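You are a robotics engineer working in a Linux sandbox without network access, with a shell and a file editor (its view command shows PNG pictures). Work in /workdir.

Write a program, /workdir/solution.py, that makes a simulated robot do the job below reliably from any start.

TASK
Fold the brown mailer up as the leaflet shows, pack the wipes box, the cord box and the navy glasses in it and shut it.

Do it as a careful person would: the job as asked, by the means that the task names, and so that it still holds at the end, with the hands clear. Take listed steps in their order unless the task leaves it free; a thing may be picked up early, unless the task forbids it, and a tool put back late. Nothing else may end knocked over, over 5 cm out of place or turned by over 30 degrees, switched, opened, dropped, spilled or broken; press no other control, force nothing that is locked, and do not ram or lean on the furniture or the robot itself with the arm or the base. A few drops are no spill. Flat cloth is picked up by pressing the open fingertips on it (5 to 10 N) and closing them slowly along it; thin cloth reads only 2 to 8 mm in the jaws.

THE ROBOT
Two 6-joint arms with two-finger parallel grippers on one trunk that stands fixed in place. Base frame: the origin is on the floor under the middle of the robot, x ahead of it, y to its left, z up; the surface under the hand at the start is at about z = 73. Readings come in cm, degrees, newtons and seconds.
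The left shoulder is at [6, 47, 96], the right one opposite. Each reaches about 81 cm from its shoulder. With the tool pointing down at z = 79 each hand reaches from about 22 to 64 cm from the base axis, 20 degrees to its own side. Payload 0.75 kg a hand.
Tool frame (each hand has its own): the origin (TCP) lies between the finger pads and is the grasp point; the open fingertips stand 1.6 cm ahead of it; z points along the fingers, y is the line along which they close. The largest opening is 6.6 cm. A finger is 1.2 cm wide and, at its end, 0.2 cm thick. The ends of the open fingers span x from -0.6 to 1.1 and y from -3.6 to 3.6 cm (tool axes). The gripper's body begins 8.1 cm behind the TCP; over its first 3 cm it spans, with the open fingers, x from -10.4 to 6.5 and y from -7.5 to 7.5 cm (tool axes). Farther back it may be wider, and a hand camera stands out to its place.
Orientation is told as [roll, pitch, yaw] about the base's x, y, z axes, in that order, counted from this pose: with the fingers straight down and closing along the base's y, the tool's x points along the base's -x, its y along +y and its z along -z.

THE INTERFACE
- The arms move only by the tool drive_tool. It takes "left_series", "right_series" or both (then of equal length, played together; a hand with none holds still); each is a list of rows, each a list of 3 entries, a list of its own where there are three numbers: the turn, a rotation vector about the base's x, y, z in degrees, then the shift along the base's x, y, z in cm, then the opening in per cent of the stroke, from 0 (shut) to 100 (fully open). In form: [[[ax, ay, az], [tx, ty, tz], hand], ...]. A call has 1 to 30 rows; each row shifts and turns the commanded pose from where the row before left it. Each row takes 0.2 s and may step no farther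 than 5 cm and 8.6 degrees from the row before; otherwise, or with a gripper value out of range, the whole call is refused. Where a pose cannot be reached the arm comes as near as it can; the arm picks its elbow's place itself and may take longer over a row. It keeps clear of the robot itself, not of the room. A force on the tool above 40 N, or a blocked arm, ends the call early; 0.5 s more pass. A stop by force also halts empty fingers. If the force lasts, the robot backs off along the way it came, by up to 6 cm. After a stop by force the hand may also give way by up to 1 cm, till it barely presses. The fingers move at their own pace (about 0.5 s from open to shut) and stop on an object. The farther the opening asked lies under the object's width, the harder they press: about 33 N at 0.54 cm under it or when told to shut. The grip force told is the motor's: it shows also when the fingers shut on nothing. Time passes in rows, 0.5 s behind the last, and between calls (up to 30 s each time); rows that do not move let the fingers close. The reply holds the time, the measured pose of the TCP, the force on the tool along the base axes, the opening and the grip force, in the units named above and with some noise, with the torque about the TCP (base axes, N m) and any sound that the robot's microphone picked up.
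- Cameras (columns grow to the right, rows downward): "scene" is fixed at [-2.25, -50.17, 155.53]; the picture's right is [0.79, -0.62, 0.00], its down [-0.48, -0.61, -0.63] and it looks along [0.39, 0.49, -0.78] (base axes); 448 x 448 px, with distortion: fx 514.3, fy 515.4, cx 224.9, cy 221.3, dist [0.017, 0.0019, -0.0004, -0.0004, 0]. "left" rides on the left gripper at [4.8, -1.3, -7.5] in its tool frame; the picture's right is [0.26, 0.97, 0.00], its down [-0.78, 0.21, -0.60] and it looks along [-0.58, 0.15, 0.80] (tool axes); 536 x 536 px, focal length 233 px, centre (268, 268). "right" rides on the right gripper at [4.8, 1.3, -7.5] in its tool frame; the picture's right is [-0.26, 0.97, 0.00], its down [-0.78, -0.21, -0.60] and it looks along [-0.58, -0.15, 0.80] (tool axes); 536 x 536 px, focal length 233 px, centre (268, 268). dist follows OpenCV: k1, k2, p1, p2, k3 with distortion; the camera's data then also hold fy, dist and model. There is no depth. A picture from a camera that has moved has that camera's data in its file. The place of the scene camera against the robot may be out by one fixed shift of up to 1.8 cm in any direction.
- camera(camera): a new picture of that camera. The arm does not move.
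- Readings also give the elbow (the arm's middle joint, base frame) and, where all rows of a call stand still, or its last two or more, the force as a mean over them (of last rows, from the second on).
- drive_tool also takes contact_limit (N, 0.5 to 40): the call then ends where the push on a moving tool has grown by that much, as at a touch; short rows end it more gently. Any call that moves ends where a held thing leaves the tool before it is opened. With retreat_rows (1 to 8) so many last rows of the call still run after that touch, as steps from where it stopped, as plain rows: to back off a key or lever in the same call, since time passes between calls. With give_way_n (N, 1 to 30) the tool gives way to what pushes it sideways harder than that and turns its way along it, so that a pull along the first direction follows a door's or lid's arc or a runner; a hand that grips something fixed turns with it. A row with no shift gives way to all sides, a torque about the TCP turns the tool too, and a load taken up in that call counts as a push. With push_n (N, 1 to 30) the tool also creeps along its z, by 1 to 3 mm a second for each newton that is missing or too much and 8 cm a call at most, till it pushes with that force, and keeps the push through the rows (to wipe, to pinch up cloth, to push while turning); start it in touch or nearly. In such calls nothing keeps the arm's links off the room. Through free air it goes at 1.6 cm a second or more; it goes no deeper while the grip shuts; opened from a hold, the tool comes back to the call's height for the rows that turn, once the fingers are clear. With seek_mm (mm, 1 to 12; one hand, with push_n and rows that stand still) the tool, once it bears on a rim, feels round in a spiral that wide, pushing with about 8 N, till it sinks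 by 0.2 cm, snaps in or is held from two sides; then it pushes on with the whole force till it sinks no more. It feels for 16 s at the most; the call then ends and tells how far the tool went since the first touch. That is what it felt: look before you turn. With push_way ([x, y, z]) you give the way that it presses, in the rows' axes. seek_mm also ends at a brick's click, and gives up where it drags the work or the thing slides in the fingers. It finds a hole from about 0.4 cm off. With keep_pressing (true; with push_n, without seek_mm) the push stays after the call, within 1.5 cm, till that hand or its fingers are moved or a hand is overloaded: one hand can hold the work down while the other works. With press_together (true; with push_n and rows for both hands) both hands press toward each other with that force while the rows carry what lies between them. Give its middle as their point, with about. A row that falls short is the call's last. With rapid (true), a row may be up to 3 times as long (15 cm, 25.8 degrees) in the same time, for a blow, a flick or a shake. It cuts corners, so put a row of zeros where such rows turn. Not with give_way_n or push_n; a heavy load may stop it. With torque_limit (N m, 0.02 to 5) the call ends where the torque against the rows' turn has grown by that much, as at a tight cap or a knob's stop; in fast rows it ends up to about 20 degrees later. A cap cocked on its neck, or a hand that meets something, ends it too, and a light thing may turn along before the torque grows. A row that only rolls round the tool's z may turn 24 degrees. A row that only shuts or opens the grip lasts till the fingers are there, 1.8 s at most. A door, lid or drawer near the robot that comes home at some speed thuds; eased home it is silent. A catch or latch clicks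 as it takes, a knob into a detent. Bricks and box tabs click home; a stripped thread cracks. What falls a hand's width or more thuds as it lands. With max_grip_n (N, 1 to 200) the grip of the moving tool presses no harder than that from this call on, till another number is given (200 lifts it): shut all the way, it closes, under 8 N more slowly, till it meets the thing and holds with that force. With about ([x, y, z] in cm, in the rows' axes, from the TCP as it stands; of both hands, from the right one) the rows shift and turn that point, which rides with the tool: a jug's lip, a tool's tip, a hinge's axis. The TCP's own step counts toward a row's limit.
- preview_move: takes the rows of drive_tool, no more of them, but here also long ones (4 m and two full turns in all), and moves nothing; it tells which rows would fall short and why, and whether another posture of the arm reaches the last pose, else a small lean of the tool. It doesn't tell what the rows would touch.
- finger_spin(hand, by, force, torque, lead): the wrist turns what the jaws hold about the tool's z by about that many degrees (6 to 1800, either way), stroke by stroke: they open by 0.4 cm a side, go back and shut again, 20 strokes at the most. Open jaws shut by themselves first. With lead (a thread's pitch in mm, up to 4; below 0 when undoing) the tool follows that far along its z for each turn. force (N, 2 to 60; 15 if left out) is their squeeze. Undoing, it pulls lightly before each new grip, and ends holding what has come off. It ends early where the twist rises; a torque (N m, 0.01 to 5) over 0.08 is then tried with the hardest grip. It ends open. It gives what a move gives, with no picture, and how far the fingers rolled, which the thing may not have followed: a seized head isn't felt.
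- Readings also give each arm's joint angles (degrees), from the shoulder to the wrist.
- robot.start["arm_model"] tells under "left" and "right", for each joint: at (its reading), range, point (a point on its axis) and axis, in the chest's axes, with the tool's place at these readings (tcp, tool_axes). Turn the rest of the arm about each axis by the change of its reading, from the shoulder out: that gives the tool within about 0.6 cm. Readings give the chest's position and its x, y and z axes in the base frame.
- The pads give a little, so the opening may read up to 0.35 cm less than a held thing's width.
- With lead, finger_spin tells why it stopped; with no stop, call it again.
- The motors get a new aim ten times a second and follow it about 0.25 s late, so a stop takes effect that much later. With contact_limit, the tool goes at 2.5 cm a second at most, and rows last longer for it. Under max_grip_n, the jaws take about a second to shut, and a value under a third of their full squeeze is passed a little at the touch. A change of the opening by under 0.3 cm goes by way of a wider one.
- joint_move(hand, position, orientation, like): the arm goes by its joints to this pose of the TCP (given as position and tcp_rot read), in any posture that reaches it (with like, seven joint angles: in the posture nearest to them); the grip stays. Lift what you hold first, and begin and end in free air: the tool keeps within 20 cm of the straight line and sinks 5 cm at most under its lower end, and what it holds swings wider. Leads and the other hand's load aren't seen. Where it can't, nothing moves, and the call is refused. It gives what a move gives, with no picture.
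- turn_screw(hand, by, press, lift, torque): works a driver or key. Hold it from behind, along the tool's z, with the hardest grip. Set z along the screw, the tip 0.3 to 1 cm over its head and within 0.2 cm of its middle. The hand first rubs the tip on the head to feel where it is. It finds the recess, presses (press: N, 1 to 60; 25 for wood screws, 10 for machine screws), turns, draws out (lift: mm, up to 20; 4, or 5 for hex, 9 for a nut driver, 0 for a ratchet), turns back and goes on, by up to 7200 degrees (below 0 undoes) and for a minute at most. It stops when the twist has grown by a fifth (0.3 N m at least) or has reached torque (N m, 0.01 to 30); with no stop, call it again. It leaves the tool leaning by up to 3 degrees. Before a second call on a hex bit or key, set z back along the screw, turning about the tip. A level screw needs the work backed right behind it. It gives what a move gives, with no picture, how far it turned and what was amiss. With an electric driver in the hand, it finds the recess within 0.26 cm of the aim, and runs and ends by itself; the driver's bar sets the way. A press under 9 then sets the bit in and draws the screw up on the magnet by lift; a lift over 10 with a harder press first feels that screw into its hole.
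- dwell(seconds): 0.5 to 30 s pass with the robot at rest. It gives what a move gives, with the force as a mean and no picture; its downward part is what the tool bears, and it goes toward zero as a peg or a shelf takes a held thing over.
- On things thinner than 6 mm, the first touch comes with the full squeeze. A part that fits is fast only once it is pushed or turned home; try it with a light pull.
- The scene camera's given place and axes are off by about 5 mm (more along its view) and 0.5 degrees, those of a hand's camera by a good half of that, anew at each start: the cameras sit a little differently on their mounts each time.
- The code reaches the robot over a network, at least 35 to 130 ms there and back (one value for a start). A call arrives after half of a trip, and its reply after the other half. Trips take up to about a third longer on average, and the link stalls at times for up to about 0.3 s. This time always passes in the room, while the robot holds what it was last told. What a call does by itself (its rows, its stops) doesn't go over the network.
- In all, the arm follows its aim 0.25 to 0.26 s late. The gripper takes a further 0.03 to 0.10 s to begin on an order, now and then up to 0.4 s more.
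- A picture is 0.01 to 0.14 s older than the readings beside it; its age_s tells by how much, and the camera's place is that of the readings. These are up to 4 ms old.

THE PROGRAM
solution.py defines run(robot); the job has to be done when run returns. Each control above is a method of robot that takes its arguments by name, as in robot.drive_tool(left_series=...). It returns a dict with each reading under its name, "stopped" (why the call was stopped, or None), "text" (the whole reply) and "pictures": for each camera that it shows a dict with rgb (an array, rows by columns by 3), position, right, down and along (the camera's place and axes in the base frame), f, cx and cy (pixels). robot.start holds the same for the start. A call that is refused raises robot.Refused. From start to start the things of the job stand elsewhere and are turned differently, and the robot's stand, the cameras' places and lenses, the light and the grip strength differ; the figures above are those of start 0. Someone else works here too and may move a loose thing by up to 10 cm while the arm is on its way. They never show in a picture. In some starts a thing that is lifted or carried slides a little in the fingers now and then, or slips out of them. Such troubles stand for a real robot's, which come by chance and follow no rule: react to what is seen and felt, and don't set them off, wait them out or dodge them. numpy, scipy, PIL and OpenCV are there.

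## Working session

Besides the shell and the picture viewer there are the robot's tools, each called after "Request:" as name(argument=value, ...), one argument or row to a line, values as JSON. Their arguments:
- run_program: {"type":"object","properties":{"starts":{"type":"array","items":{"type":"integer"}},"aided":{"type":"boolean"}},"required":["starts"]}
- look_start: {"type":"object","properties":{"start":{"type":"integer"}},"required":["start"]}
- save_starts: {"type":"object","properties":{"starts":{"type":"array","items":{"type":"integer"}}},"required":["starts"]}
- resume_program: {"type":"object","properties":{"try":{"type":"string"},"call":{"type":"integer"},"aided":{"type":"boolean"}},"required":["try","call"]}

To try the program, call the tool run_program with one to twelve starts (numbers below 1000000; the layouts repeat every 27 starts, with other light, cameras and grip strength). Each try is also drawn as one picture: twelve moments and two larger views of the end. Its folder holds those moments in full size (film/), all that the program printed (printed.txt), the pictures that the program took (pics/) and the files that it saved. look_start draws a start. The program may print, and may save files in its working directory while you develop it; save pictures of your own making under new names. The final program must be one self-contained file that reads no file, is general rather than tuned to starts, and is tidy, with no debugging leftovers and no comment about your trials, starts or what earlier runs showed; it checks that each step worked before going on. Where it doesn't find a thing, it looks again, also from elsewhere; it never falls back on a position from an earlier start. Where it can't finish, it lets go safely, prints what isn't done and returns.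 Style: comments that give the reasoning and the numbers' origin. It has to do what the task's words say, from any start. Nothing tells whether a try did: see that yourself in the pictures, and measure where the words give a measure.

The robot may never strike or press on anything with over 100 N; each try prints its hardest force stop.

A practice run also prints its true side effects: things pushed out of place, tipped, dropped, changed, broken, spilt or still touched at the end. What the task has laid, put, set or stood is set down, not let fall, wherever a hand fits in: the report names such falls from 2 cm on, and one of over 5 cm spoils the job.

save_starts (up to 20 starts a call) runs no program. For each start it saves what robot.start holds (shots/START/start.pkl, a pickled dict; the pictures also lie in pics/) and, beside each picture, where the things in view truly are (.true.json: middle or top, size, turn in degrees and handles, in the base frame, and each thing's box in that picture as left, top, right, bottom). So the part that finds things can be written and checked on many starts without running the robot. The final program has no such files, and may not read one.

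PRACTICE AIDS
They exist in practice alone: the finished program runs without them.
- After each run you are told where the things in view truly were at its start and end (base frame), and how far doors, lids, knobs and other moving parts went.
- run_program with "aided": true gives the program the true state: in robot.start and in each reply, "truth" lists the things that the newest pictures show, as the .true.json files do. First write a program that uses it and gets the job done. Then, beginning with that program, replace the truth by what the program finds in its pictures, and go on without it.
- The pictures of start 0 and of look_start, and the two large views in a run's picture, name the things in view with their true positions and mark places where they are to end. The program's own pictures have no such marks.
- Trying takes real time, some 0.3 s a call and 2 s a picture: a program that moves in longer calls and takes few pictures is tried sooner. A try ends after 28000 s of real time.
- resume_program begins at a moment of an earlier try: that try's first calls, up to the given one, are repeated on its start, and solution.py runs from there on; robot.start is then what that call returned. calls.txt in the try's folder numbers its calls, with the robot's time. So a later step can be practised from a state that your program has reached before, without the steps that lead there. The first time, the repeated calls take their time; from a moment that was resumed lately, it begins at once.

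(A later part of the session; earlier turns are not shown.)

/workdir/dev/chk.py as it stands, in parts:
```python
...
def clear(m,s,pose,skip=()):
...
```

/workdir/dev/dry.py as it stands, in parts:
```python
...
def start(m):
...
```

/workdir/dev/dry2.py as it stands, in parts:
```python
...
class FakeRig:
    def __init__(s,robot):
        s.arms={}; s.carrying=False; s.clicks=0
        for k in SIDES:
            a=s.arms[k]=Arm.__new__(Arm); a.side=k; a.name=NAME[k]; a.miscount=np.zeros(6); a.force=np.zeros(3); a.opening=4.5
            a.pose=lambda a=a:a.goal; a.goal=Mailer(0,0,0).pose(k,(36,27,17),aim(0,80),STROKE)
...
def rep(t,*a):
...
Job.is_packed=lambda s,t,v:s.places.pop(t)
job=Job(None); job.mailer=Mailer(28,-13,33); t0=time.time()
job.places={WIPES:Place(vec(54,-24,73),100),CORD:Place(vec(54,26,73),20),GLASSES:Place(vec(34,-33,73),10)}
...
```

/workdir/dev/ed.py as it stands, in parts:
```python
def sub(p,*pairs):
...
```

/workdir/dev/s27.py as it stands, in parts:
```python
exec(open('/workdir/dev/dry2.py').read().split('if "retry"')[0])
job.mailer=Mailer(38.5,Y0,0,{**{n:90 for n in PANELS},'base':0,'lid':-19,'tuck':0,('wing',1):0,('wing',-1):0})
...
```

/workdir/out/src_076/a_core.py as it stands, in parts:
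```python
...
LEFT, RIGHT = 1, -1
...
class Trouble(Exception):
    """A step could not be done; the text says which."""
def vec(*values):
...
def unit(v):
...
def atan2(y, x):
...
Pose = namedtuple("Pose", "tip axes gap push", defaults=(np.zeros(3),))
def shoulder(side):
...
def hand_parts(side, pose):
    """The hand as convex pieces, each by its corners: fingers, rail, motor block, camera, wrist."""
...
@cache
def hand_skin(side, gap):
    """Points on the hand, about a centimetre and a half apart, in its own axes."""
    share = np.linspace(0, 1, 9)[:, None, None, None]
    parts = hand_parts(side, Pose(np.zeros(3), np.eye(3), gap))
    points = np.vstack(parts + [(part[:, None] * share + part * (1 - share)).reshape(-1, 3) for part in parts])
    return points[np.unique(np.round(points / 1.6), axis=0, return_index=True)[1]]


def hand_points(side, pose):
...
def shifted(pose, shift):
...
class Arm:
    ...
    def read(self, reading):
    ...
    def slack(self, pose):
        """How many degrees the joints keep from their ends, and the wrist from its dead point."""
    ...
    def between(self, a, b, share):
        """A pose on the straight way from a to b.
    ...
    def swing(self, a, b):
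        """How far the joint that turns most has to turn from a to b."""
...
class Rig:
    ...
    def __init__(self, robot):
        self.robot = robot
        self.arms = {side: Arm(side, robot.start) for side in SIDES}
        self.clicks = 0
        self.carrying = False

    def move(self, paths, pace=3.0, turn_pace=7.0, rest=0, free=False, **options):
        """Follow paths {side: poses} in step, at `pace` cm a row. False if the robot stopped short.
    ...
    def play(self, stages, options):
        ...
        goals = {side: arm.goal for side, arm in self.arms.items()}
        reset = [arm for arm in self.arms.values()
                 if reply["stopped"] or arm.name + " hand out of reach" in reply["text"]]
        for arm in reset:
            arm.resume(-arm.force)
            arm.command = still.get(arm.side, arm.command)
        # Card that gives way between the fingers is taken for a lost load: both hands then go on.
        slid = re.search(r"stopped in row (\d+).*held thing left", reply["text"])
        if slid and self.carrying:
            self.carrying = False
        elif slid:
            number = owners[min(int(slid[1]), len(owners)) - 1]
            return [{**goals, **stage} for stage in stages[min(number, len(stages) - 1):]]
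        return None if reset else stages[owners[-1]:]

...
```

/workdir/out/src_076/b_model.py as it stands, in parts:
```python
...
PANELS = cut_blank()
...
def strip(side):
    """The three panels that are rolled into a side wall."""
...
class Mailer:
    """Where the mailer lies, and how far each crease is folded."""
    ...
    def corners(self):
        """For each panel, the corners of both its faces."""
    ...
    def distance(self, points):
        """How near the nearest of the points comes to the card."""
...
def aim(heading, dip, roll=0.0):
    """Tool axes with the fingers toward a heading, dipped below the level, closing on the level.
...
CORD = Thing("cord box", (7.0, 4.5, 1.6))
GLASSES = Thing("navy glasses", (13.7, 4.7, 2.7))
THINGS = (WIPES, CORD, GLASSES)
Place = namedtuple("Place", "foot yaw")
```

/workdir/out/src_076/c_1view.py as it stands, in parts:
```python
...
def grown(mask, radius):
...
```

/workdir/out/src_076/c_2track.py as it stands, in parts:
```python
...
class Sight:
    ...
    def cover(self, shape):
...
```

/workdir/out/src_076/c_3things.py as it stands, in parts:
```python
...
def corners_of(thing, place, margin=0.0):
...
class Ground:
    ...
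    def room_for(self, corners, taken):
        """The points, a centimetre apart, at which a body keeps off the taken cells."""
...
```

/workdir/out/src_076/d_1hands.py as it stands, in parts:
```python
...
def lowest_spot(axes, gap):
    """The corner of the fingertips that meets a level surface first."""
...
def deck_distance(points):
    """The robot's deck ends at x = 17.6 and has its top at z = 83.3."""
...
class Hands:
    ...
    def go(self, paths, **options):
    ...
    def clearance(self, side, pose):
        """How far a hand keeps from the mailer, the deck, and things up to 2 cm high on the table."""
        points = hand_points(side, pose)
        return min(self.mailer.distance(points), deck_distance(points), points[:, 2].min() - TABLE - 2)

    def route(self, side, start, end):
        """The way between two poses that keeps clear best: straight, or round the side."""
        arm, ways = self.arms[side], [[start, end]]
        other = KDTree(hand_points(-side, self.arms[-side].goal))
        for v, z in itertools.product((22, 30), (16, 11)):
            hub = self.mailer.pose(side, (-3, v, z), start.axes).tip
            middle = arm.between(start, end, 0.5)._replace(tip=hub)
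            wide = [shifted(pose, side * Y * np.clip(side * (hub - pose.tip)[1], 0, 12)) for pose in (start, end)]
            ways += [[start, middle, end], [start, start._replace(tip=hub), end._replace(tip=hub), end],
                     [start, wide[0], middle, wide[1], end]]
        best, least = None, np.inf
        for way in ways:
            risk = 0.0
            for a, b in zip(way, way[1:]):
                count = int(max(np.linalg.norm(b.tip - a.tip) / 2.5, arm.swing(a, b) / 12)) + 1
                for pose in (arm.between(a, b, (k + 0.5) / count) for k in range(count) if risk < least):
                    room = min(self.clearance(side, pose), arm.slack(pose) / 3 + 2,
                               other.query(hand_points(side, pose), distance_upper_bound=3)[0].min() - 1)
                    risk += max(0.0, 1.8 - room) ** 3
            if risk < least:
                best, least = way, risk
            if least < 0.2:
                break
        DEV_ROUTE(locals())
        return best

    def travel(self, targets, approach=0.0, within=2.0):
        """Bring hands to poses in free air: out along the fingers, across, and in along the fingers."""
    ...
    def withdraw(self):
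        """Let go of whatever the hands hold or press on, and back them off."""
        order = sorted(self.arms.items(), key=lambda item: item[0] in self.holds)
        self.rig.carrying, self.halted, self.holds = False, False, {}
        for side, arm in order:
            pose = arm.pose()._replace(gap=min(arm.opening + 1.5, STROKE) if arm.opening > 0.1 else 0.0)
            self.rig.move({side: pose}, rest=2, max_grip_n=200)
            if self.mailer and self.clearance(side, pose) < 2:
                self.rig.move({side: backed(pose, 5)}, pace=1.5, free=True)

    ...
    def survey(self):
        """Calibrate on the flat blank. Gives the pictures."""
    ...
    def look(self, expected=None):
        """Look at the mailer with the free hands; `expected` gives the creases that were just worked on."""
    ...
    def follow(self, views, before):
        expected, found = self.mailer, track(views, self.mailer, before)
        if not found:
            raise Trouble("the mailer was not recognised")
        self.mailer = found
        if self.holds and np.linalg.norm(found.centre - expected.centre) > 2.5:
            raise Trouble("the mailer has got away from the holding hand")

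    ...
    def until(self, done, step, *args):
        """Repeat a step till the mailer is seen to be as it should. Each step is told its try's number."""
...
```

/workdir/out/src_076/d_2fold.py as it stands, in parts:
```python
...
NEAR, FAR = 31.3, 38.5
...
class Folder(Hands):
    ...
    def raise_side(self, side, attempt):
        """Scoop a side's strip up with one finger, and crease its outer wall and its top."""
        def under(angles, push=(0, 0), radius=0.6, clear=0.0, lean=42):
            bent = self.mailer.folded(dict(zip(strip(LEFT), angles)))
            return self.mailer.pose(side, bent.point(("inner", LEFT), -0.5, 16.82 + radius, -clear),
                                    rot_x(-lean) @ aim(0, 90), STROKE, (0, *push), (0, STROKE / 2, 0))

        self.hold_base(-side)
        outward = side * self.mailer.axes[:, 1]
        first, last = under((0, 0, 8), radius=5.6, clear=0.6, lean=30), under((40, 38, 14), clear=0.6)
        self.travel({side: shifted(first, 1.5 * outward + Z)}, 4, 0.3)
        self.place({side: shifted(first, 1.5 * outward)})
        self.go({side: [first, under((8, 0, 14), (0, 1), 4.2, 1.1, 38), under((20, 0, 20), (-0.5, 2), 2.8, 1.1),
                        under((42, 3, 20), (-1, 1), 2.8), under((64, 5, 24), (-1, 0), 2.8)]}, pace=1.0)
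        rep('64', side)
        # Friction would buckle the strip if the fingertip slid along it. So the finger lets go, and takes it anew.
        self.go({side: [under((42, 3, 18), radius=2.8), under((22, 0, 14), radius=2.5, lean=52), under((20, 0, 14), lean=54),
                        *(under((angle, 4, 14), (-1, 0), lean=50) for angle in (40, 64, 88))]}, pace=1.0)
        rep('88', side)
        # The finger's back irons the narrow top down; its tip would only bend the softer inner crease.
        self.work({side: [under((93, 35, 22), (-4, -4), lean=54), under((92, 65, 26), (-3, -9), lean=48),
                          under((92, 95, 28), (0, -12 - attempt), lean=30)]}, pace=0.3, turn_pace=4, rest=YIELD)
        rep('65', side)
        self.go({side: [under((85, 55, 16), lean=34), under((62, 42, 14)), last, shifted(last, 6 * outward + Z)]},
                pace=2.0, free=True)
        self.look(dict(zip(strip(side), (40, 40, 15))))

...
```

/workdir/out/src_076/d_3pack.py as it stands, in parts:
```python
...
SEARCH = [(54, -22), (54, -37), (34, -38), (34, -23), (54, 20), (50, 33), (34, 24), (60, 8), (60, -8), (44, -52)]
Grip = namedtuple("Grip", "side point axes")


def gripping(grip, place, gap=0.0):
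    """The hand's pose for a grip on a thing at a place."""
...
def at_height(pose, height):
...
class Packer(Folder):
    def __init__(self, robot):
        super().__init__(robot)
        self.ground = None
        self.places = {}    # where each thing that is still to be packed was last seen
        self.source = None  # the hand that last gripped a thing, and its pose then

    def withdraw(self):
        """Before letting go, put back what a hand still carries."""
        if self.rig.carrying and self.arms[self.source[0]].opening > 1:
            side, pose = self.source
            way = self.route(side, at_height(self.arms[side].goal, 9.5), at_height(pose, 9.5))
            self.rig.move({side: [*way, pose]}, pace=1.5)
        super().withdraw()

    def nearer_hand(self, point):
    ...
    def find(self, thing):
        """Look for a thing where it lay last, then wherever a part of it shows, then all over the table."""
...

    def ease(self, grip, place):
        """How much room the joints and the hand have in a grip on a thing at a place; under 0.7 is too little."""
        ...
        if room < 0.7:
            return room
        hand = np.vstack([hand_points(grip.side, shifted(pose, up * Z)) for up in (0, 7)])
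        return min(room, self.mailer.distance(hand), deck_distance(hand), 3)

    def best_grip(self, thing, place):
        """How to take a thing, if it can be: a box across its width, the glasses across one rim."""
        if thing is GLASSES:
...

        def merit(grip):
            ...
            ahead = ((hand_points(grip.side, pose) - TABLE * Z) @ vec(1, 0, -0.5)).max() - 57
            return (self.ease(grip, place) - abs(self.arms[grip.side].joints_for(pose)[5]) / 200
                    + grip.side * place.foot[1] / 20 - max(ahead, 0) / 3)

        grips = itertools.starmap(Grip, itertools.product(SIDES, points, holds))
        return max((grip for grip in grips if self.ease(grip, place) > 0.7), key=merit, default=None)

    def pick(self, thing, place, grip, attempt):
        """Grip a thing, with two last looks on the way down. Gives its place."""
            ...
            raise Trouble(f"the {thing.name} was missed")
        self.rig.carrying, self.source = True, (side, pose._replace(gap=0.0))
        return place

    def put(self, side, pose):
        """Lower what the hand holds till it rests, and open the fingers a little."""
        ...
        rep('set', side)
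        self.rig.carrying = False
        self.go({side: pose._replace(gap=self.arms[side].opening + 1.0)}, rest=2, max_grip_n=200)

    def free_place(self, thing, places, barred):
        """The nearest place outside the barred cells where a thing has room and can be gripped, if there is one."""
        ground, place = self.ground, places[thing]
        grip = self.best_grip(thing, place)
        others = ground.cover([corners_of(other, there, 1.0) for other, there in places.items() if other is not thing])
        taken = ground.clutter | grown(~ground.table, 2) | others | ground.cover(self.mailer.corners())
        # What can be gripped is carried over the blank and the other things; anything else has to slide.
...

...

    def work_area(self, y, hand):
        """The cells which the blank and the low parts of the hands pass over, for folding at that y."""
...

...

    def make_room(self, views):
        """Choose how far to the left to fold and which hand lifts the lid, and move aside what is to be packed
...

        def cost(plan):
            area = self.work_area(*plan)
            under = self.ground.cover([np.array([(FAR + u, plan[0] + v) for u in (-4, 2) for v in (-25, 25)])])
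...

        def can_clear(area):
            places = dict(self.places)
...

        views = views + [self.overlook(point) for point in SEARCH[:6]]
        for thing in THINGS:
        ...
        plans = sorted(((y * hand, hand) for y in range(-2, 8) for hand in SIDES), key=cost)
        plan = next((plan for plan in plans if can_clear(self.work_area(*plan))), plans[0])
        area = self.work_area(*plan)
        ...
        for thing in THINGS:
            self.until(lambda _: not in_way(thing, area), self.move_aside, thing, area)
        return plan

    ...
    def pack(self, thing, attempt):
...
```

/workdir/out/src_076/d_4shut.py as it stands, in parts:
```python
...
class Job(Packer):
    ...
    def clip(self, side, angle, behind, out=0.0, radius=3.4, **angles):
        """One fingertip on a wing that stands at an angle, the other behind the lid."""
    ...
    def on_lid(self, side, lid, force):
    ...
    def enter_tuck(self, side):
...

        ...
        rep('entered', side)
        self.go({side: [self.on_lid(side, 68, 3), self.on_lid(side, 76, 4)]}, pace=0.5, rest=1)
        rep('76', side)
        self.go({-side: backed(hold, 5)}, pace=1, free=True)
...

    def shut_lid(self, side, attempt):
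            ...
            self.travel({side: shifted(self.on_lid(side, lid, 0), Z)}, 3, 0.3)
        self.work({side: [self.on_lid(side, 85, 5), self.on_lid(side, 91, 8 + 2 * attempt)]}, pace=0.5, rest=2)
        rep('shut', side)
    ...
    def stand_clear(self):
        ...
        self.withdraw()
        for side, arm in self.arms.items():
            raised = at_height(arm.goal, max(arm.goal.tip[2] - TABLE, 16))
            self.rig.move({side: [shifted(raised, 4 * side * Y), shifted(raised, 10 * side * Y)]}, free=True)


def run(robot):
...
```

```bash
cd /workdir && cat dev/ed.py && python3 - <<'E'
exec(open('dev/ed.py').read())
sub('a_', '''@cache
def hand_skin(side, gap):
    """Points on the hand, about a centimetre and a half apart, in its own axes."""
    share = np.linspace(0, 1, 9)[:, None, None, None]
    parts = hand_parts(side, Pose(np.zeros(3), np.eye(3), gap))
    points = np.vstack(parts + [(part[:, None] * share + part * (1 - share)).reshape(-1, 3) for part in parts])
    return points[np.unique(np.round(points / 1.6), axis=0, return_index=True)[1]]
''','''def skin(parts):
    """Points on convex pieces, about a centimetre and a half apart."""
    share = np.linspace(0, 1, 9)[:, None, None, None]
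    points = np.vstack(parts + [(part[:, None] * share + part * (1 - share)).reshape(-1, 3) for part in parts])
    return points[np.unique(np.round(points / 1.6), axis=0, return_index=True)[1]]


@cache
def hand_skin(side, gap):
    return skin(hand_parts(side, Pose(np.zeros(3), np.eye(3), gap)))
''',
'''        self.carrying = False

    def move''','''        self.loads = {}     # for a hand that carries a thing, points on that thing in the hand's axes

    def move''',
'''        if slid and self.carrying:
            self.carrying = False
''','''        if slid and self.loads:
            self.loads.clear()
''')
sub('d_1','''        """How far a hand keeps from the mailer, the deck, and things up to 2 cm high on the table."""
        points = hand_points(side, pose)
''','''        """How far a hand and its load keep from the mailer, the deck, and things up to 2 cm high on the table."""
        points = hand_points(side, pose)
        if side in self.rig.loads:
            points = np.vstack([points, self.rig.loads[side] @ pose.axes.T + pose.tip])
''',
'''itertools.product((22, 30), (16, 11)):''','''itertools.product((22, 30), (11,) if self.rig.loads else (16, 11)):''',
'''        self.rig.carrying, self.halted, self.holds = False, False, {}''','''        self.rig.loads, self.halted, self.holds = {}, False, {}''')
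sub('d_3',
'''Grip = namedtuple("Grip", "side point axes")
''','''OPEN_TRAY = {**dict.fromkeys(PANELS, 90), "base": 0, "lid": -19, "tuck": 0, ("wing", LEFT): 0, ("wing", RIGHT): 0}
Grip = namedtuple("Grip", "side point axes")
''',
'''        self.source = None  # the hand that last gripped a thing, and its pose then
''','''        self.source = None  # the pose in which the last thing was gripped
''',
'''        if self.rig.carrying and self.arms[self.source[0]].opening > 1:
            side, pose = self.source
            way = self.route(side, at_height(self.arms[side].goal, 9.5), at_height(pose, 9.5))
            self.rig.move({side: [*way, pose]}, pace=1.5)
''','''        for side, arm in self.arms.items():
            if side in self.rig.loads and arm.opening > 1:
                way = self.route(side, at_height(arm.goal, 9.5), at_height(self.source, 9.5))
                self.rig.move({side: [*way, self.source]}, pace=1.5)
''',
'''    def ease(self, grip, place):''','''    def ease(self, grip, place, mailer):''',
'''min(room, self.mailer.distance(hand), deck_distance(hand), 3)''','''min(room, mailer.distance(hand), deck_distance(hand), 3)''',
'''    def best_grip(self, thing, place):
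        """How to take a thing, if it can be: a box''','''    def best_grip(self, thing, place, mailer):
        """How to take a thing beside the mailer, if it can be: a box''',
'''(self.ease(grip, place) - abs(''','''(self.ease(grip, place, mailer) - abs(''',
'''if self.ease(grip, place) > 0.7)''','''if self.ease(grip, place, mailer) > 0.7)''',
'''        self.rig.carrying, self.source = True, (side, pose._replace(gap=0.0))
''','''        self.rig.loads[side] = (skin([corners_of(thing, place)]) - pose.tip) @ pose.axes
        self.source = pose._replace(gap=0.0)
''',
'''        self.rig.carrying = False
''','''        self.rig.loads.clear()
''',
('    def free_place(','    def work_area('),'''    def on_top(self, thing, start, place):
        """The hand that slides a box from a start, and its pose with the box at a place. It leans as the reach demands."""
        side = self.nearer_hand(start.foot)
        reach = start.foot - shoulder(side)
        axes = aim(atan2(reach[1], reach[0]), np.interp(np.hypot(*reach[:2]), (52, 70), (70, 42)))
        return side, Pose(place.foot + thing.size[2] * Z - axes @ lowest_spot(axes, 0), axes, 2.4)

    def free_place(self, thing, places, barred, tray):
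        """The nearest place outside the barred cells where a thing has room, and can be gripped beside the tray."""
        ground, place = self.ground, places[thing]
        grip = self.best_grip(thing, place, self.mailer)
        others = ground.cover([corners_of(other, there, 1.0) for other, there in places.items() if other is not thing])
        taken = ground.clutter | grown(~ground.table, 2) | others | ground.cover(self.mailer.corners())
        # What can be gripped is carried over the blank and the other things; anything else has to slide.
        in_way = (ground.clutter if grip else taken) & ~ground.cover([corners_of(thing, place, 0.5)])
        options = []
        for spin in range(-60, 61, 15) if grip else [0]:
            feet = ground.room_for(corners_of(thing, Place(0, place.yaw + spin), 1.2), taken | barred)
            options += [(np.linalg.norm(foot - place.foot) + abs(spin) / 15, Place(foot, place.yaw + spin)) for foot in feet]
        for _, new in sorted(options, key=lambda option: option[0])[:600]:
            hold = grip or self.best_grip(thing, new, tray)
            way = np.vstack([corners_of(thing, place), corners_of(thing, new)])
            if (hold and self.ease(hold, new, tray) > 2.5 and not (ground.cover([way]) & in_way).any()
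                    and (grip or self.mailer.distance(hand_points(*self.on_top(thing, place, new))) > 1)):
                return new
        return None

    def move_aside(self, thing, barred, tray, attempt):
        """Take a thing to the nearest free place. A box that is too far off to grip slides under the fingertips."""
        place = self.find(thing)
        grip, new = self.best_grip(thing, place, self.mailer), self.free_place(thing, self.places, barred, tray)
        if not new:
            raise Trouble(f"there is no room for the {thing.name}")
        rep(f'aside {new}')
        if grip:
            place = self.pick(thing, place, grip, attempt)
            self.go({grip.side: [shifted(gripping(grip, there), 3.5 * Z) for there in (place, new)]}, pace=1.5)
            self.put(grip.side, gripping(grip, new))
        else:
            (side, first), (_, last) = (self.on_top(thing, place, there) for there in (place, new))
            load, pull = -(8 + 2 * attempt) * Z, 3 * unit(new.foot - place.foot)
            self.travel({side: shifted(first, Z)}, 4, 0.3)
            self.go({side: [first, first._replace(push=load)]}, pace=0.7)
            rep('on top', side)
            self.go({side: last._replace(push=load + pull)}, pace=0.7)
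            rep('slid', side)
            self.go({side: [last._replace(push=load), shifted(last, 2 * Z)]}, pace=0.7, free=True)
        self.places[thing] = new
        self.find(thing)

''',
'''        def cost(plan):
''','''        def tray(plan):
            return Mailer(FAR, plan[0], 0, OPEN_TRAY)

        def cost(plan):
''',
('        def can_clear(area):','        views = views +'),'''        def can_clear(plan):
            places, area = dict(self.places), self.work_area(*plan)
            for thing in THINGS:
                if in_way(thing, area):
                    places[thing] = self.free_place(thing, places, area, tray(plan))
                    if not places[thing]:
                        return False
            return True

        def may_stay(thing):
            # What will be out of reach is easier to fetch now, while the lid is not in the way.
            return not in_way(thing, area) and (self.best_grip(thing, self.places[thing], tray(plan))
                                                or not self.free_place(thing, self.places, area, tray(plan)))

''',
'''if can_clear(self.work_area(*plan))), plans[0])''','''if can_clear(plan)), plans[0])''',
'''self.until(lambda _: not in_way(thing, area), self.move_aside, thing, area)''','''self.until(lambda _: may_stay(thing), self.move_aside, thing, area, tray(plan))''',
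'''        grip = self.best_grip(thing, place)
        if not grip:
            return self.move_aside(thing, False, attempt)''','''        grip = self.best_grip(thing, place, self.mailer)
        if not grip:
            return self.move_aside(thing, False, self.mailer, attempt)''')
sub('d_1','''        if self.holds and np.linalg.norm(found.centre - expected.centre) > 2.5:
            raise Trouble("the mailer has got away from the holding hand")''','''        if (self.holds or self.rig.loads) and np.linalg.norm(found.centre - expected.centre) > 2.5:
            raise Trouble("the mailer has been pushed away")''')
E
grep -n carrying src/*.py dev/*.py | head; sed -i 's/s.carrying=False/s.loads={}/' dev/dry2.py; sed -n 60,198p src/c_2track.py
```

```text
def sub(p,*pairs):
    import glob
    p=glob.glob('/workdir/src/'+p+'*')[0] if '/' not in p else '/workdir/'+p; s=open(p).read()
    for a,b in zip(pairs[::2],pairs[1::2]):
        if isinstance(a,tuple):
            i=s.index(a[0]); j=s.index(a[1],i) if a[1] else len(s); s=s[:i]+b+s[j:]
        else:
            assert a in s,('missing',a[:70]); s=s.replace(a,b)
    open(p,'w').write(s)
src/a_core.py:232:        # Weight (N), centre and last carrying joint of the upper arm, the forearm and the hand.
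dev/dry2.py:8:        s.arms={}; s.carrying=False; s.clicks=0
        """The numbers of the edge points that can be seen, their pixels, and their normals in the picture."""
        view = self.view
        pixels = view.project(shape.points)
        chosen = np.nonzero(shape.marked & (sample(view.clear, pixels) > 0.99))[0]
        eye = np.einsum("pi,pij->pj", view.place - shape.origins, shape.axes)[:, None]
        rays = (shape.points[chosen] - view.place) @ shape.axes
        share = (CARD / 2 - eye[..., 2]) / (rays[..., 2] + 1e-9)
        hits = eye + rays * share[..., None]
        hits[..., 2] = 1
        inside = (BORDERS @ hits.transpose(0, 2, 1)).max(1) < 0.1
        chosen = chosen[~(inside & (share > 0) & (share < 0.995)).any(0)]
        tangents = view.project(shape.points[chosen] + 0.1 * shape.along[chosen]) - pixels[chosen]
        normals = tangents[:, ::-1] * (-1, 1) / (np.linalg.norm(tangents, axis=1, keepdims=True) + 1e-9)
        outward = view.project(shape.points[chosen] + 0.1 * shape.outward[chosen]) - pixels[chosen]
        return chosen, pixels[chosen], normals * np.sign((outward * normals).sum(1, keepdims=True))

    def cover(self, shape):
        mask = np.zeros(self.card.shape, np.uint8)
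        for corners in shape.corners:
            self.view.paint(mask, corners)
        return mask

    def matches(self, shape):
        """For each edge point in view, from -1 to 1, whether the picture has an edge there."""
        _, pixels, normals = self.outline(shape)
        columns, rows = np.round(pixels).astype(int).T
        return self.edges[np.round(atan2(normals[:, 1], normals[:, 0]) / 15).astype(int) % len(TURNS), rows, columns]

    def overlap(self, shape):
        """The square centimetres of brown under the model, and of other colours."""
        under = self.card[self.cover(shape) > 0]
        return vec((under > 0).sum(), (under < 0).sum()) * self.pixel ** 2

    def score(self, shape):
        """The area of brown under the model less that of other colours, plus the length of matching edge."""
        return (self.card * self.cover(shape)).sum() * self.pixel ** 2 + 0.5 * self.matches(shape).sum()

    def linearised(self, shape, nudged, offsets):
        """For each edge point in view: how strong an edge the picture has at some offsets across it (in cm), and how
        it moves that way with each value of the state and with a turn or shift of the camera."""
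        view = self.view
        chosen, pixels, normals = self.outline(shape)
        rays = shape.points[chosen] - view.place
        across = np.cross(rays, shape.along[chosen])
        across /= np.linalg.norm(across, axis=1, keepdims=True)
        across *= np.sign((across * shape.outward[chosen]).sum(1, keepdims=True))
        # The outline lies beyond the middle of the card by as much of its thickness as shows.
        edge = shape.points[chosen] + across * abs((across * shape.up[chosen]).sum(1, keepdims=True)) * CARD / 2
        lines = edge[:, None] + across[:, None] * offsets[:, None]
        step = normals[:, None] * 1.2
        change = np.mean([sample(self.tones, spots + step) - sample(self.tones, spots - step) for spots in (
            view.project(lines + along * shape.along[chosen][:, None]) for along in (-0.2, 0, 0.2))], 0) if len(chosen) else lines[..., :2]
        strength = np.clip(abs(change[..., 0]) - 0.04, 0, 0.25) + 2 * np.clip(-change[..., 1] - 0.08, 0, 0.6)
        if len(chosen):
            strength = strength * sample(view.clear, view.project(lines))
        moves = np.column_stack([((other.points - shape.points)[chosen] * across).sum(1) for other in nudged])
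        return strength, moves, np.c_[np.cross(rays, across) * np.radians(0.25), across * 0.08]


def refine(sights, state, guess, doubt):
    """Draw the model's edges to the picture's, from 0.5 cm off at first and ever more closely."""
    offsets, size = np.arange(-1.2, 1.21, 0.04), len(state)
    for widths in ((0.4, 0.35, 0.3, 0.25), (0.25, 0.2, 0.17, 0.14, 0.12, 0.1, 0.1)):
        shape, nudged = Shape(state), [Shape(state + 0.01 * step) for step in np.diag(doubt)]
        strength, moves, cameras = zip(*(sight.linearised(shape, nudged, offsets) for sight in sights))
        strength, moves = np.vstack(strength), np.c_[100 * np.vstack(moves), block_diag(*cameras)]
        change = np.zeros(moves.shape[1])
        off = np.r_[(state - guess) / doubt, change[size:]]
        for width in widths:
            pull = strength * np.exp(-0.5 * ((offsets - (moves @ change)[:, None]) / width) ** 2)
            total = pull.sum(1) + 1e-9
            # Neighbouring points err together, so each counts as if it were 0.3 cm in doubt.
            weighted = moves.T * (total / (total + 0.6) / (0.3 + width) ** 2)
            prior = 1 / (1 + (off + change) ** 2 / 4)
            change = np.linalg.solve(weighted @ moves + np.diag(prior), weighted @ (pull @ offsets / total) - prior * off)
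        state = state + change[:size] * doubt
    return state


def track(views, expected, before):
    """The mailer as the pictures show it, or None. A step should have taken it from `before` to `expected`."""
    def score(state):
        shape = Shape(state)
        surprise = np.minimum(*(np.log1p(((state - centre) / doubt) ** 2) + extra for centre, extra in ((guess, 0), (old, 1))))
        sunk = max(0.0, TABLE - 0.2 - shape.points[:, 2].min())
        return sum(sight.score(shape) for sight in sights) - 2 * surprise.sum() - 30 * sunk

    def scan(state, ways):
        for way in ways:
            state = max((state + step for step in way), key=score)
        return state

    def steps(sizes, shares):
        way = np.zeros(len(guess))
        way[list(shares)] = list(shares.values())
        return np.outer([0, *sizes, *np.negative(sizes)], way)

    def folds(name, sizes):
        """Turn a panel with all that hangs on it, and so that what hangs on it keeps its direction."""
        onward = [child for child, panel in PANELS.items() if panel.parent == name and (panel.out == PANELS[name].out).all()]
        return [steps(sizes, {SLOT[name]: 1}), *(steps(sizes, {SLOT[name]: 1, SLOT[child]: -1.3}) for child in onward)]

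    def settle(state):
        state = refine(sights, scan(state, 2 * shifts + tipping + wide + shifts), guess, doubt)
        for _ in range(4):
            better = scan(state, shifts + others)
            if score(better) < score(state) + 3:
                break
            state = refine(sights, better, guess, doubt)
        return state

    def agreement(state):
        """The share of the model that is brown in the pictures, times the share of its edges that they show."""
        shape = Shape(state)
        brown, other = sum(sight.overlap(shape) for sight in sights)
        return brown / (brown + other + 1) * np.mean(np.concatenate([[0], *(sight.matches(shape) for sight in sights)]) > 0)

    sights = [Sight(view, expected) for view in views]
    guess, old = state_of(expected), state_of(before)
    worked = [name for name in PANELS if abs(guess - old)[SLOT[name]] > 1]
    # Creases that are still flat hardly move, nor do those of a rolled side wall.
    locked = [(name, side) for side in SIDES for name in ("outer", "top", "inner", "front ear", "back ear")
              if before.angles["outer", side] > 84]
    doubt = vec(1, 1, 3, *(0.5 if name in locked else 8 if name in worked else 4 if abs(expected.angles[name]) > 4 else 1.5
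                           for name in PANELS))
    shifts = [steps((0.3, 0.7, 1.2, 2, 3.5, 6, 10), {slot: doubt[slot]}) for slot in range(3)]
    shifts.append(steps((0.5, 1, 2, 4), {1: -0.5, 2: 3}))    # a turn about the middle of the whole blank
    tipping = [steps((3, 6, 9, 12), {SLOT["base"]: 1})] * int(8 < expected.angles["back"] < 55)
    wide = [way for name in worked if name not in locked for way in folds(name, (4, 8, 13, 19, 26, 34, 43, 53, 65, 80))]
    others = [way for name in list(PANELS)[1:] for way in folds(name, (7, 15, 25, 38, 55))]
    state = settle(max(guess, old, key=score))
    if agreement(state) < 0.7:
        # It may have been moved: try places all round.
        moved = (np.r_[guess[:3] + shift, guess[3:]]
                 for shift in itertools.product(range(-12, 13, 3), range(-12, 13, 3), range(-45, 46, 15)))
        state = max([state, *(settle(scan(start, 2 * shifts)) for start in sorted(moved, key=score)[-3:])], key=score)
    fit = agreement(state)
    DEV_TRACK(locals())
    return mailer_at(state).folded({"base": 0.0}) if fit > 0.5 else None
```

```bash
cd /workdir && cat > dev/s28.py <<'E'
import sys
sys.argv=['x','0']
src=open('/workdir/dev/dry2.py').read(); exec(src[:src.index('job=Job(None)')])
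rng=np.random.default_rng(1)
REC=[]
def move(s,paths,pace=3,turn_pace=7,rest=0,**kw):
    for k,p in paths.items():
        a=s.arms[k]
        for g in ([p] if isinstance(p,Pose) else p):
            c=int(max(np.linalg.norm(g.tip-a.goal.tip)/1.5,a.swing(a.goal,g)/7))+1
            for sh in np.linspace(0,1,c+1)[1:]:
                q=a.between(a.goal,g,sh)
                if pace>=1.5:
                    h=hand_points(k,q)
                    if k in s.loads:
                        L=s.loads[k]@q.axes.T+q.tip; up=(q.axes@job.source.axes.T)[2,2]
                        REC.append((job.mailer.distance(L),job.mailer.distance(h),-np.degrees(np.arccos(min(up,1))),a.slack(q),-(h[:,0]-.5*(h[:,2]-73)).max()))
                    else: REC.append((9,job.mailer.distance(h) if q.tip[2]>81.4 or abs(q.tip[1]-job.mailer.centre[1])>9 else 9,0,a.slack(q),-(h[:,0]-.5*(h[:,2]-73)).max()))
            a.goal=g
    return True
FakeRig.move=move
DEV_ROUTE=lambda l:0
n=0
for i in range(150):
    job=Job(None); y0=rng.uniform(-6,6); job.mailer=Mailer(38.5,y0,rng.uniform(-4,4),OPEN_TRAY); job.look()
    t=THINGS[i%3]; sd=1 if t is CORD else -1
    pl=Place(vec(rng.uniform(27,56) if t is GLASSES else rng.uniform(40,64),y0+sd*rng.uniform(15,38),73),rng.uniform(-70,70) if t is GLASSES else rng.uniform(0,180))
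    if job.mailer.distance(skin([corners_of(t,pl)]))<2: continue
    job.places={t:pl}; g=job.best_grip(t,pl,job.mailer)
    if not g:
        if t is GLASSES: print('no grip',t.name,pl.foot[:2].round(),round(pl.yaw),round(y0))
        continue
    for a in job.arms.values(): a.opening=t.size[1]-.2
    REC.clear(); job.pack(t,0); m=np.min(REC,0); n+=1
    if m[0]<1 or m[1]<.5 or m[2]<-25 or m[3]<0 or m[4]<-62: print(t.name,pl.foot[:2].round(),round(pl.yaw),round(y0),'load,hand,tilt,slack,ahead',m.round(1))
print(n)
E
time python3 dev/s28.py
```

```text
cord box [52. 41.] 173 3 load,hand,tilt,slack,ahead [  1.6   3.3  -8.8  16.6 -62.2]
navy glasses [ 44. -19.] 48 2 load,hand,tilt,slack,ahead [  0.6   2.3  -8.    7.5 -51.5]
wipes box [ 62. -40.] 159 -6 load,hand,tilt,slack,ahead [  1.4   3.4  -0.6  21.2 -62.3]
wipes box [ 62. -28.] 90 3 load,hand,tilt,slack,ahead [  1.4   3.3 -14.6   7.8 -65.3]
wipes box [ 63. -22.] 178 -2 load,hand,tilt,slack,ahead [  1.4   2.5  -0.8  12.6 -62.7]
cord box [44. 32.] 103 1 load,hand,tilt,slack,ahead [  1.4   2.4 -27.5  17.2 -51.5]
wipes box [ 42. -21.] 75 -1 load,hand,tilt,slack,ahead [  1.4   2.5 -28.9  11.8 -51.5]
cord box [55. 13.] 20 -5 load,hand,tilt,slack,ahead [  1.6   0.3  -0.3  11.3 -55.1]
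wipes box [ 62. -27.] 125 4 load,hand,tilt,slack,ahead [  1.4   3.4  -0.6   5.3 -63.6]
wipes box [ 63. -32.] 150 -1 load,hand,tilt,slack,ahead [  1.4   3.2  -0.2  15.1 -63.9]
cord box [44. 26.] 96 3 load,hand,tilt,slack,ahead [  1.6   3.4 -27.9  18.9 -51.5]
cord box [52. 21.] 17 1 load,hand,tilt,slack,ahead [  1.6   1.9 -25.9   5.  -57.5]
wipes box [ 45. -17.] 13 2 load,hand,tilt,slack,ahead [  1.4   0.2  -0.9  11.  -51.5]
wipes box [ 61. -28.] 57 -6 load,hand,tilt,slack,ahead [  1.4   3.2  -9.5  18.6 -62.6]
wipes box [ 61. -24.] 128 0 load,hand,tilt,slack,ahead [  1.4   2.7  -0.9   6.8 -62.2]
131
real	0m53.980s
user	0m53.017s
sys	0m0.090s
```

```bash
cd /workdir && grep -B4 -A3 "!!" runs/076_start38/rep.txt | cut -c1-240; grep -A14 "== shut_lid" runs/076_start37/rep.txt | cut -c1-200;  grep -A9 "== shut_lid" runs/075_start28/rep.txt | cut -c1-200
```

```text
319 up: r p[-1.7 -17.4 4.2] e[0.1 -0.2 0.1] F[-3 -9 6] g6.6 | tR=14 iR=37
326 look fit0.84 err(0.0,0.2,-0) tL-5 iL+5: | tR=1 iR=14
326 == raise_side(-1,) 0 t666 |
  # 332 ['stopped in row 4 (right hand): the force on the tool passed its limit at 42 N (the readings are from after the stop); the commanded pose is now the measured one']
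332 !! an arm was stopped t677 l p[-0.2 2.9 0.3] e[0. 0. 0.] F[-1 3 7] g0.0 r p[-0.4 -20.5 2. ] e[0. 0. 0.] F[3 5 1] g6.54 |
342 look fit0.86 err(0.0,0.1,0) tL-4 iL+5: |
342 == raise_side(-1,) 1 t690 |
345 held: l p[-0.1 3.2 0.3] e[0. -0. -0.] F[-1 4 23] g0.0 |
566 == shut_lid(-1,) 0 t1197 |
570 held: l p[-1.9 9. 7.3] e[-0.2 0.1 -0. ] F[0 0 19] g4.62 |
572 look fit0.80 err(-0.1,-0.0,0) iR+13: |
575 112: r p[-0.8 -1. 9.6] e[-0. 0. -0.1] F[-5 -4 2] g6.12 | l=52 t=112
  # 576 ['stopped in row 15 (right hand): the held thing left the tool; the commanded pose is now the measured one']
  # 577 ['stopped in row 2 (right hand): the held thing left the tool; the commanded pose is now the measured one']
578 entered: r p[-1.3 -1. 8.7] e[0.9 0. 1. ] F[-1 1 4] g4.32 | M(40.9,4.3,6.1) l=62
579 76: r p[-2.5 -1.3 9. ] e[1.1 -0.3 0.8] F[-1 -4 3] g5.98 | f=85 l=72 t=65
581 shut: r p[-2.7 -1.3 8.1] e[1. -0.3 1.2] F[0 -1 10] g5.95 | l=83 t=45
588 look fit0.85 err(-0.1,0.0,-0) tL+6 iR+12: | M(39.8,4.1,4.1) l=46 t=53
588 == shut_lid(-1,) 1 t1237 |
592 held: l p[-1.8 9. 7.4] e[-0.1 0. 0. ] F[0 1 21] g4.62 |
594 look fit0.85 err(-0.1,0.1,-0) tL+6 iR+12: |
596 112: r p[-1. -1. 9.5] e[-0.1 0. -0.2] F[-6 -3 2] g6.02 | l=57 t=108 tL=94 iL=85
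597 entered: r p[-1.9 -1. 7.8] e[0.3 -0. 0.2] F[-1 -1 2] g4.35 | M(40.0,4.1,5.0) l=77 t=104 wL=100
598 76: r p[-3.2 -1.2 7.9] e[0.4 -0.2 -0.2] F[-1 -3 3] g6.05 | l=86 t=92 wL=96
600 shut: r p[-3.4 -1.2 7.3] e[0.3 -0.2 0.4] F[-2 -4 16] g5.95 | l=92 t=88 tR=92
607 look fit0.88 err(-0.1,0.1,0) l-4 iL+5 iR+11: | M(39.7,3.8,4.4) iR=87
607 END: |
576 == shut_lid(-1,) 0 t1208 |
580 held: l p[-1.7 9.1 7.3] e[-0. 0.1 -0.1] F[0 -1 22] g4.62 |
582 look fit0.86 err(0.0,0.0,1) tR-5 iR+5: |
586 112: r p[-0.6 -1. 9.8] e[0.2 -0. 0.1] F[-5 -3 4] g6.09 | l=52 t=113
  # 587 ['stopped in row 18 (right hand): the held thing left the tool; the commanded pose is now the measured one']
588 entered: r p[-1.7 -1. 8.4] e[0.5 0. 0.7] F[-2 0 2] g4.58 | M(39.7,3.0,1.8) l=67 wL=99
589 76: r p[-2.4 -1. 9.4] e[1.1 0. 1.2] F[-1 -2 4] g6.03 | t=66 wL=103
591 shut: r p[-2.9 -1. 8.1] e[0.8 -0. 1.1] F[0 0 10] g6.01 | l=85 t=52 wL=97
598 look fit0.86 err(-0.1,-0.0,0) iR+4: | M(39.1,2.8,0.8) l=46 t=55
598 == shut_lid(-1,) 1 t1248 |
601 held: l p[-1.6 8.8 7.3] e[0.1 -0.2 -0.1] F[0 0 18] g4.65 |
603 look fit0.88 err(-0.0,0.0,0) tL-5 iL+6 iR+4: |
607 112: r p[-0.7 -1. 10. ] e[0.1 -0. 0.3] F[-5 -2 3] g6.08 | l=59 t=104 wL=102
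608 entered: r p[-1.9 -1.2 8.3] e[0.3 -0.2 0.6] F[-1 0 2] g4.33 | M(39.5,2.9,2.8) l=75 t=100 tL=95 wL=123
609 76: r p[-2.5 -1.5 9. ] e[1.1 -0.5 0.8] F[-1 -5 8] g6.01 | l=77 t=98 iL=84 wL=139
611 shut: r p[-3.8 -1.1 7.5] e[-0.1 -0.1 0.5] F[-3 -4 17] g5.92 | M(38.5,3.5,1.5) l=93 t=86 wL=97 wR=101
618 look fit0.89 err(-0.0,-0.1,-0) tL-5 iL+5: | M(38.5,3.3,1.7)
618 END: |
```

```bash
cd /workdir && python3 dev/calls.py 76_38 326 332; sed -n '327,332p' runs/076_start38/calls.txt | cut -c1-150; for r in runs/07[56]_start*; do echo $r $(grep -E "^[0-9]+ (112|entered)" $r/rep.txt | head -2 | sed 's/^[0-9]* //; s/M([^)]*)//' | cut -c1-90); done
```

```text
327 t672 l[-0.2 3.1 0.3] F[0 0 22] r[-0.6 -21. 2.6] F[-2 0 2] M(38.6,0.8,1.7) f=87 b=89 l=-19 beL=89 feL=89 oL=90 tL=94 iL=85 beR=85 feR=95 iR=14 tilt0
328 t673 l[-0.2 3.1 0.3] F[-1 1 21] r[-0.3 -20.8 2.8] F[0 -1 -1] M(38.6,0.8,1.7) tilt0
329 t674 l[-0.2 3.1 0.3] F[-1 1 22] r[-0.6 -20.9 2. ] F[0 0 0] M(38.6,0.8,1.7) tilt0
330 t675 l[-0.2 3.1 0.3] F[1 -1 18] r[-0.7 -20.9 2. ] F[-7 -4 9] M(38.6,0.8,1.7) tilt0
331 t675 l[-0.1 3.2 0.3] F[2 -1 18] r[-0.6 -20.8 2. ] F[-9 -7 16] M(38.6,0.8,1.7) tilt0
332 t677 l[-0.2 3.1 0.3] F[-1 3 7] r[-0.4 -20.2 2. ] F[3 5 1] M(38.6,0.8,1.7) tilt0
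327 672.1 s drive_tool
328 672.8 s drive_tool
329 673.7 s drive_tool
330 674.6 s drive_tool
331 675.4 s drive_tool
332 676.7 s drive_tool
runs/075_start27 112: r p[-0.7 -1.1 9.5] e[0.1 -0.1 -0.2] F[-6 -4 3] g6.03 | l=51 t=115 entered: r p[-1.6 -1.2 8.2] e[0.6 -0.2 0.4] F[-3 -3 7] g4.39 | l=65
runs/075_start28 112: r p[-0.6 -1. 9.8] e[0.2 -0. 0.1] F[-5 -3 4] g6.09 | l=52 t=113 entered: r p[-1.7 -1. 8.4] e[0.5 0. 0.7] F[-2 0 2] g4.58 | l=67 wL=99
runs/075_start30
runs/075_start31 112: r p[-0.4 -0.9 9.8] e[0.4 0.1 0.1] F[-3 0 3] g6.15 | l=50 t=115 tL=95 iL=84 wL=99 entered: r p[-1.6 -1.1 8.4] e[0.6 -0.1 0.6] F[-2 -2 6] g4.49 | l=63 wL=102
runs/075_start33
runs/075_start34
runs/075_start37
runs/075_start38
runs/076_start29 112: r p[-0.7 -1. 9.5] e[0.1 -0. -0.2] F[-6 -3 4] g6.11 | l=50 t=115 entered: r p[-1.8 -1. 8.4] e[0.4 0. 0.7] F[-3 -2 8] g4.52 | l=63 wL=102
runs/076_start30 112: r p[-0.8 -1. 9.6] e[0. 0. -0.1] F[-5 -3 4] g6.03 | l=52 t=113 entered: r p[-1.9 -0.9 8. ] e[0.4 0.1 0.3] F[-1 1 6] g4.35 | l=68 wL=100
runs/076_start32 112: r p[-0.8 -1.2 9.6] e[-0.1 -0.2 -0.2] F[-6 -3 3] g6.08 | l=51 t=113 entered: r p[-1.7 -1.1 8.2] e[0.5 -0.1 0.4] F[-4 -3 8] g4.58 | l=64 t=115 wL=101
runs/076_start34 112: r p[-0.5 -1. 9.6] e[0.2 -0. -0.2] F[-7 -5 4] g6.05 | l=51 t=115 wL=102 entered: r p[-1.6 -0.9 8.3] e[0.5 0.1 0.5] F[-4 -3 8] g4.54 | l=65 wL=105
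runs/076_start35 112: r p[-0.7 -1.1 9.7] e[0.1 -0.1 -0.1] F[-5 -3 3] g6.02 | l=49 t=114 iL=84 entered: r p[-1.8 -1. 8.3] e[0.4 -0. 0.5] F[-2 -1 7] g4.51 | l=65 tL=95 wL=102
runs/076_start36
runs/076_start37 112: r p[-0.8 -1. 9.6] e[-0. 0. -0.1] F[-5 -4 2] g6.12 | l=52 t=112 entered: r p[-1.3 -1. 8.7] e[0.9 0. 1. ] F[-1 1 4] g4.32 | l=62
runs/076_start38
runs/076_start39 112: r p[-0.5 -1.1 10.1] e[0.3 -0.1 0.4] F[-4 -2 2] g6.12 | l=48 t=113 entered: r p[-1.7 -1. 8.7] e[0.5 0. 1. ] F[-2 -1 6] g4.46 | l=63 t=115
runs/076_start41 112: r p[-0.8 -1. 9.8] e[0. -0. 0.] F[-6 -4 3] g6.04 | l=52 t=112 tL=95 wL=101 entered: r p[-1.5 -1. 8.6] e[0.6 -0. 0.8] F[-1 1 6] g4.41 | l=62 t=115 wL=115
```

```bash
cd /workdir && python3 - <<'E'
exec(open('dev/ed.py').read())
sub('d_2','''        first, last = under((0, 0, 8), radius=5.6, clear=0.6, lean=30), under((40, 38, 14), clear=0.6)
''','''        lifted = np.clip(sum(self.mailer.angles[name] for name in strip(side)) - 3, 8, 11.5)
        first, last = under((0, 0, lifted), radius=5.6, clear=0.6, lean=30), under((40, 38, 14), clear=0.6)
''',
'''        self.place({side: shifted(first, 1.5 * outward)})
''','''        self.place({side: shifted(first, 1.5 * outward)}, within=0.2)
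''')
sub('d_4','''        self.go({side: [self.on_lid(side, 68, 3), self.on_lid(side, 76, 4)]}, pace=0.5, rest=1)
''','''        # The lid has to be held down before the pinch opens, or the flap springs out again.
        self.go({side: [self.arms[side].goal._replace(push=self.mailer.axes @ vec(1.5, 0, -7)),
                        self.on_lid(side, 68, 7), self.on_lid(side, 76, 6)]}, pace=0.5, rest=1)
''',
'''[self.on_lid(side, 85, 5), self.on_lid''','''[self.on_lid(side, 85, 6), self.on_lid''')
E
cat > dev/e54.py <<'E'
def main(job,resumed):
    job.make_room(job.survey())
E
./mk e54
```

```text
(no output)
```

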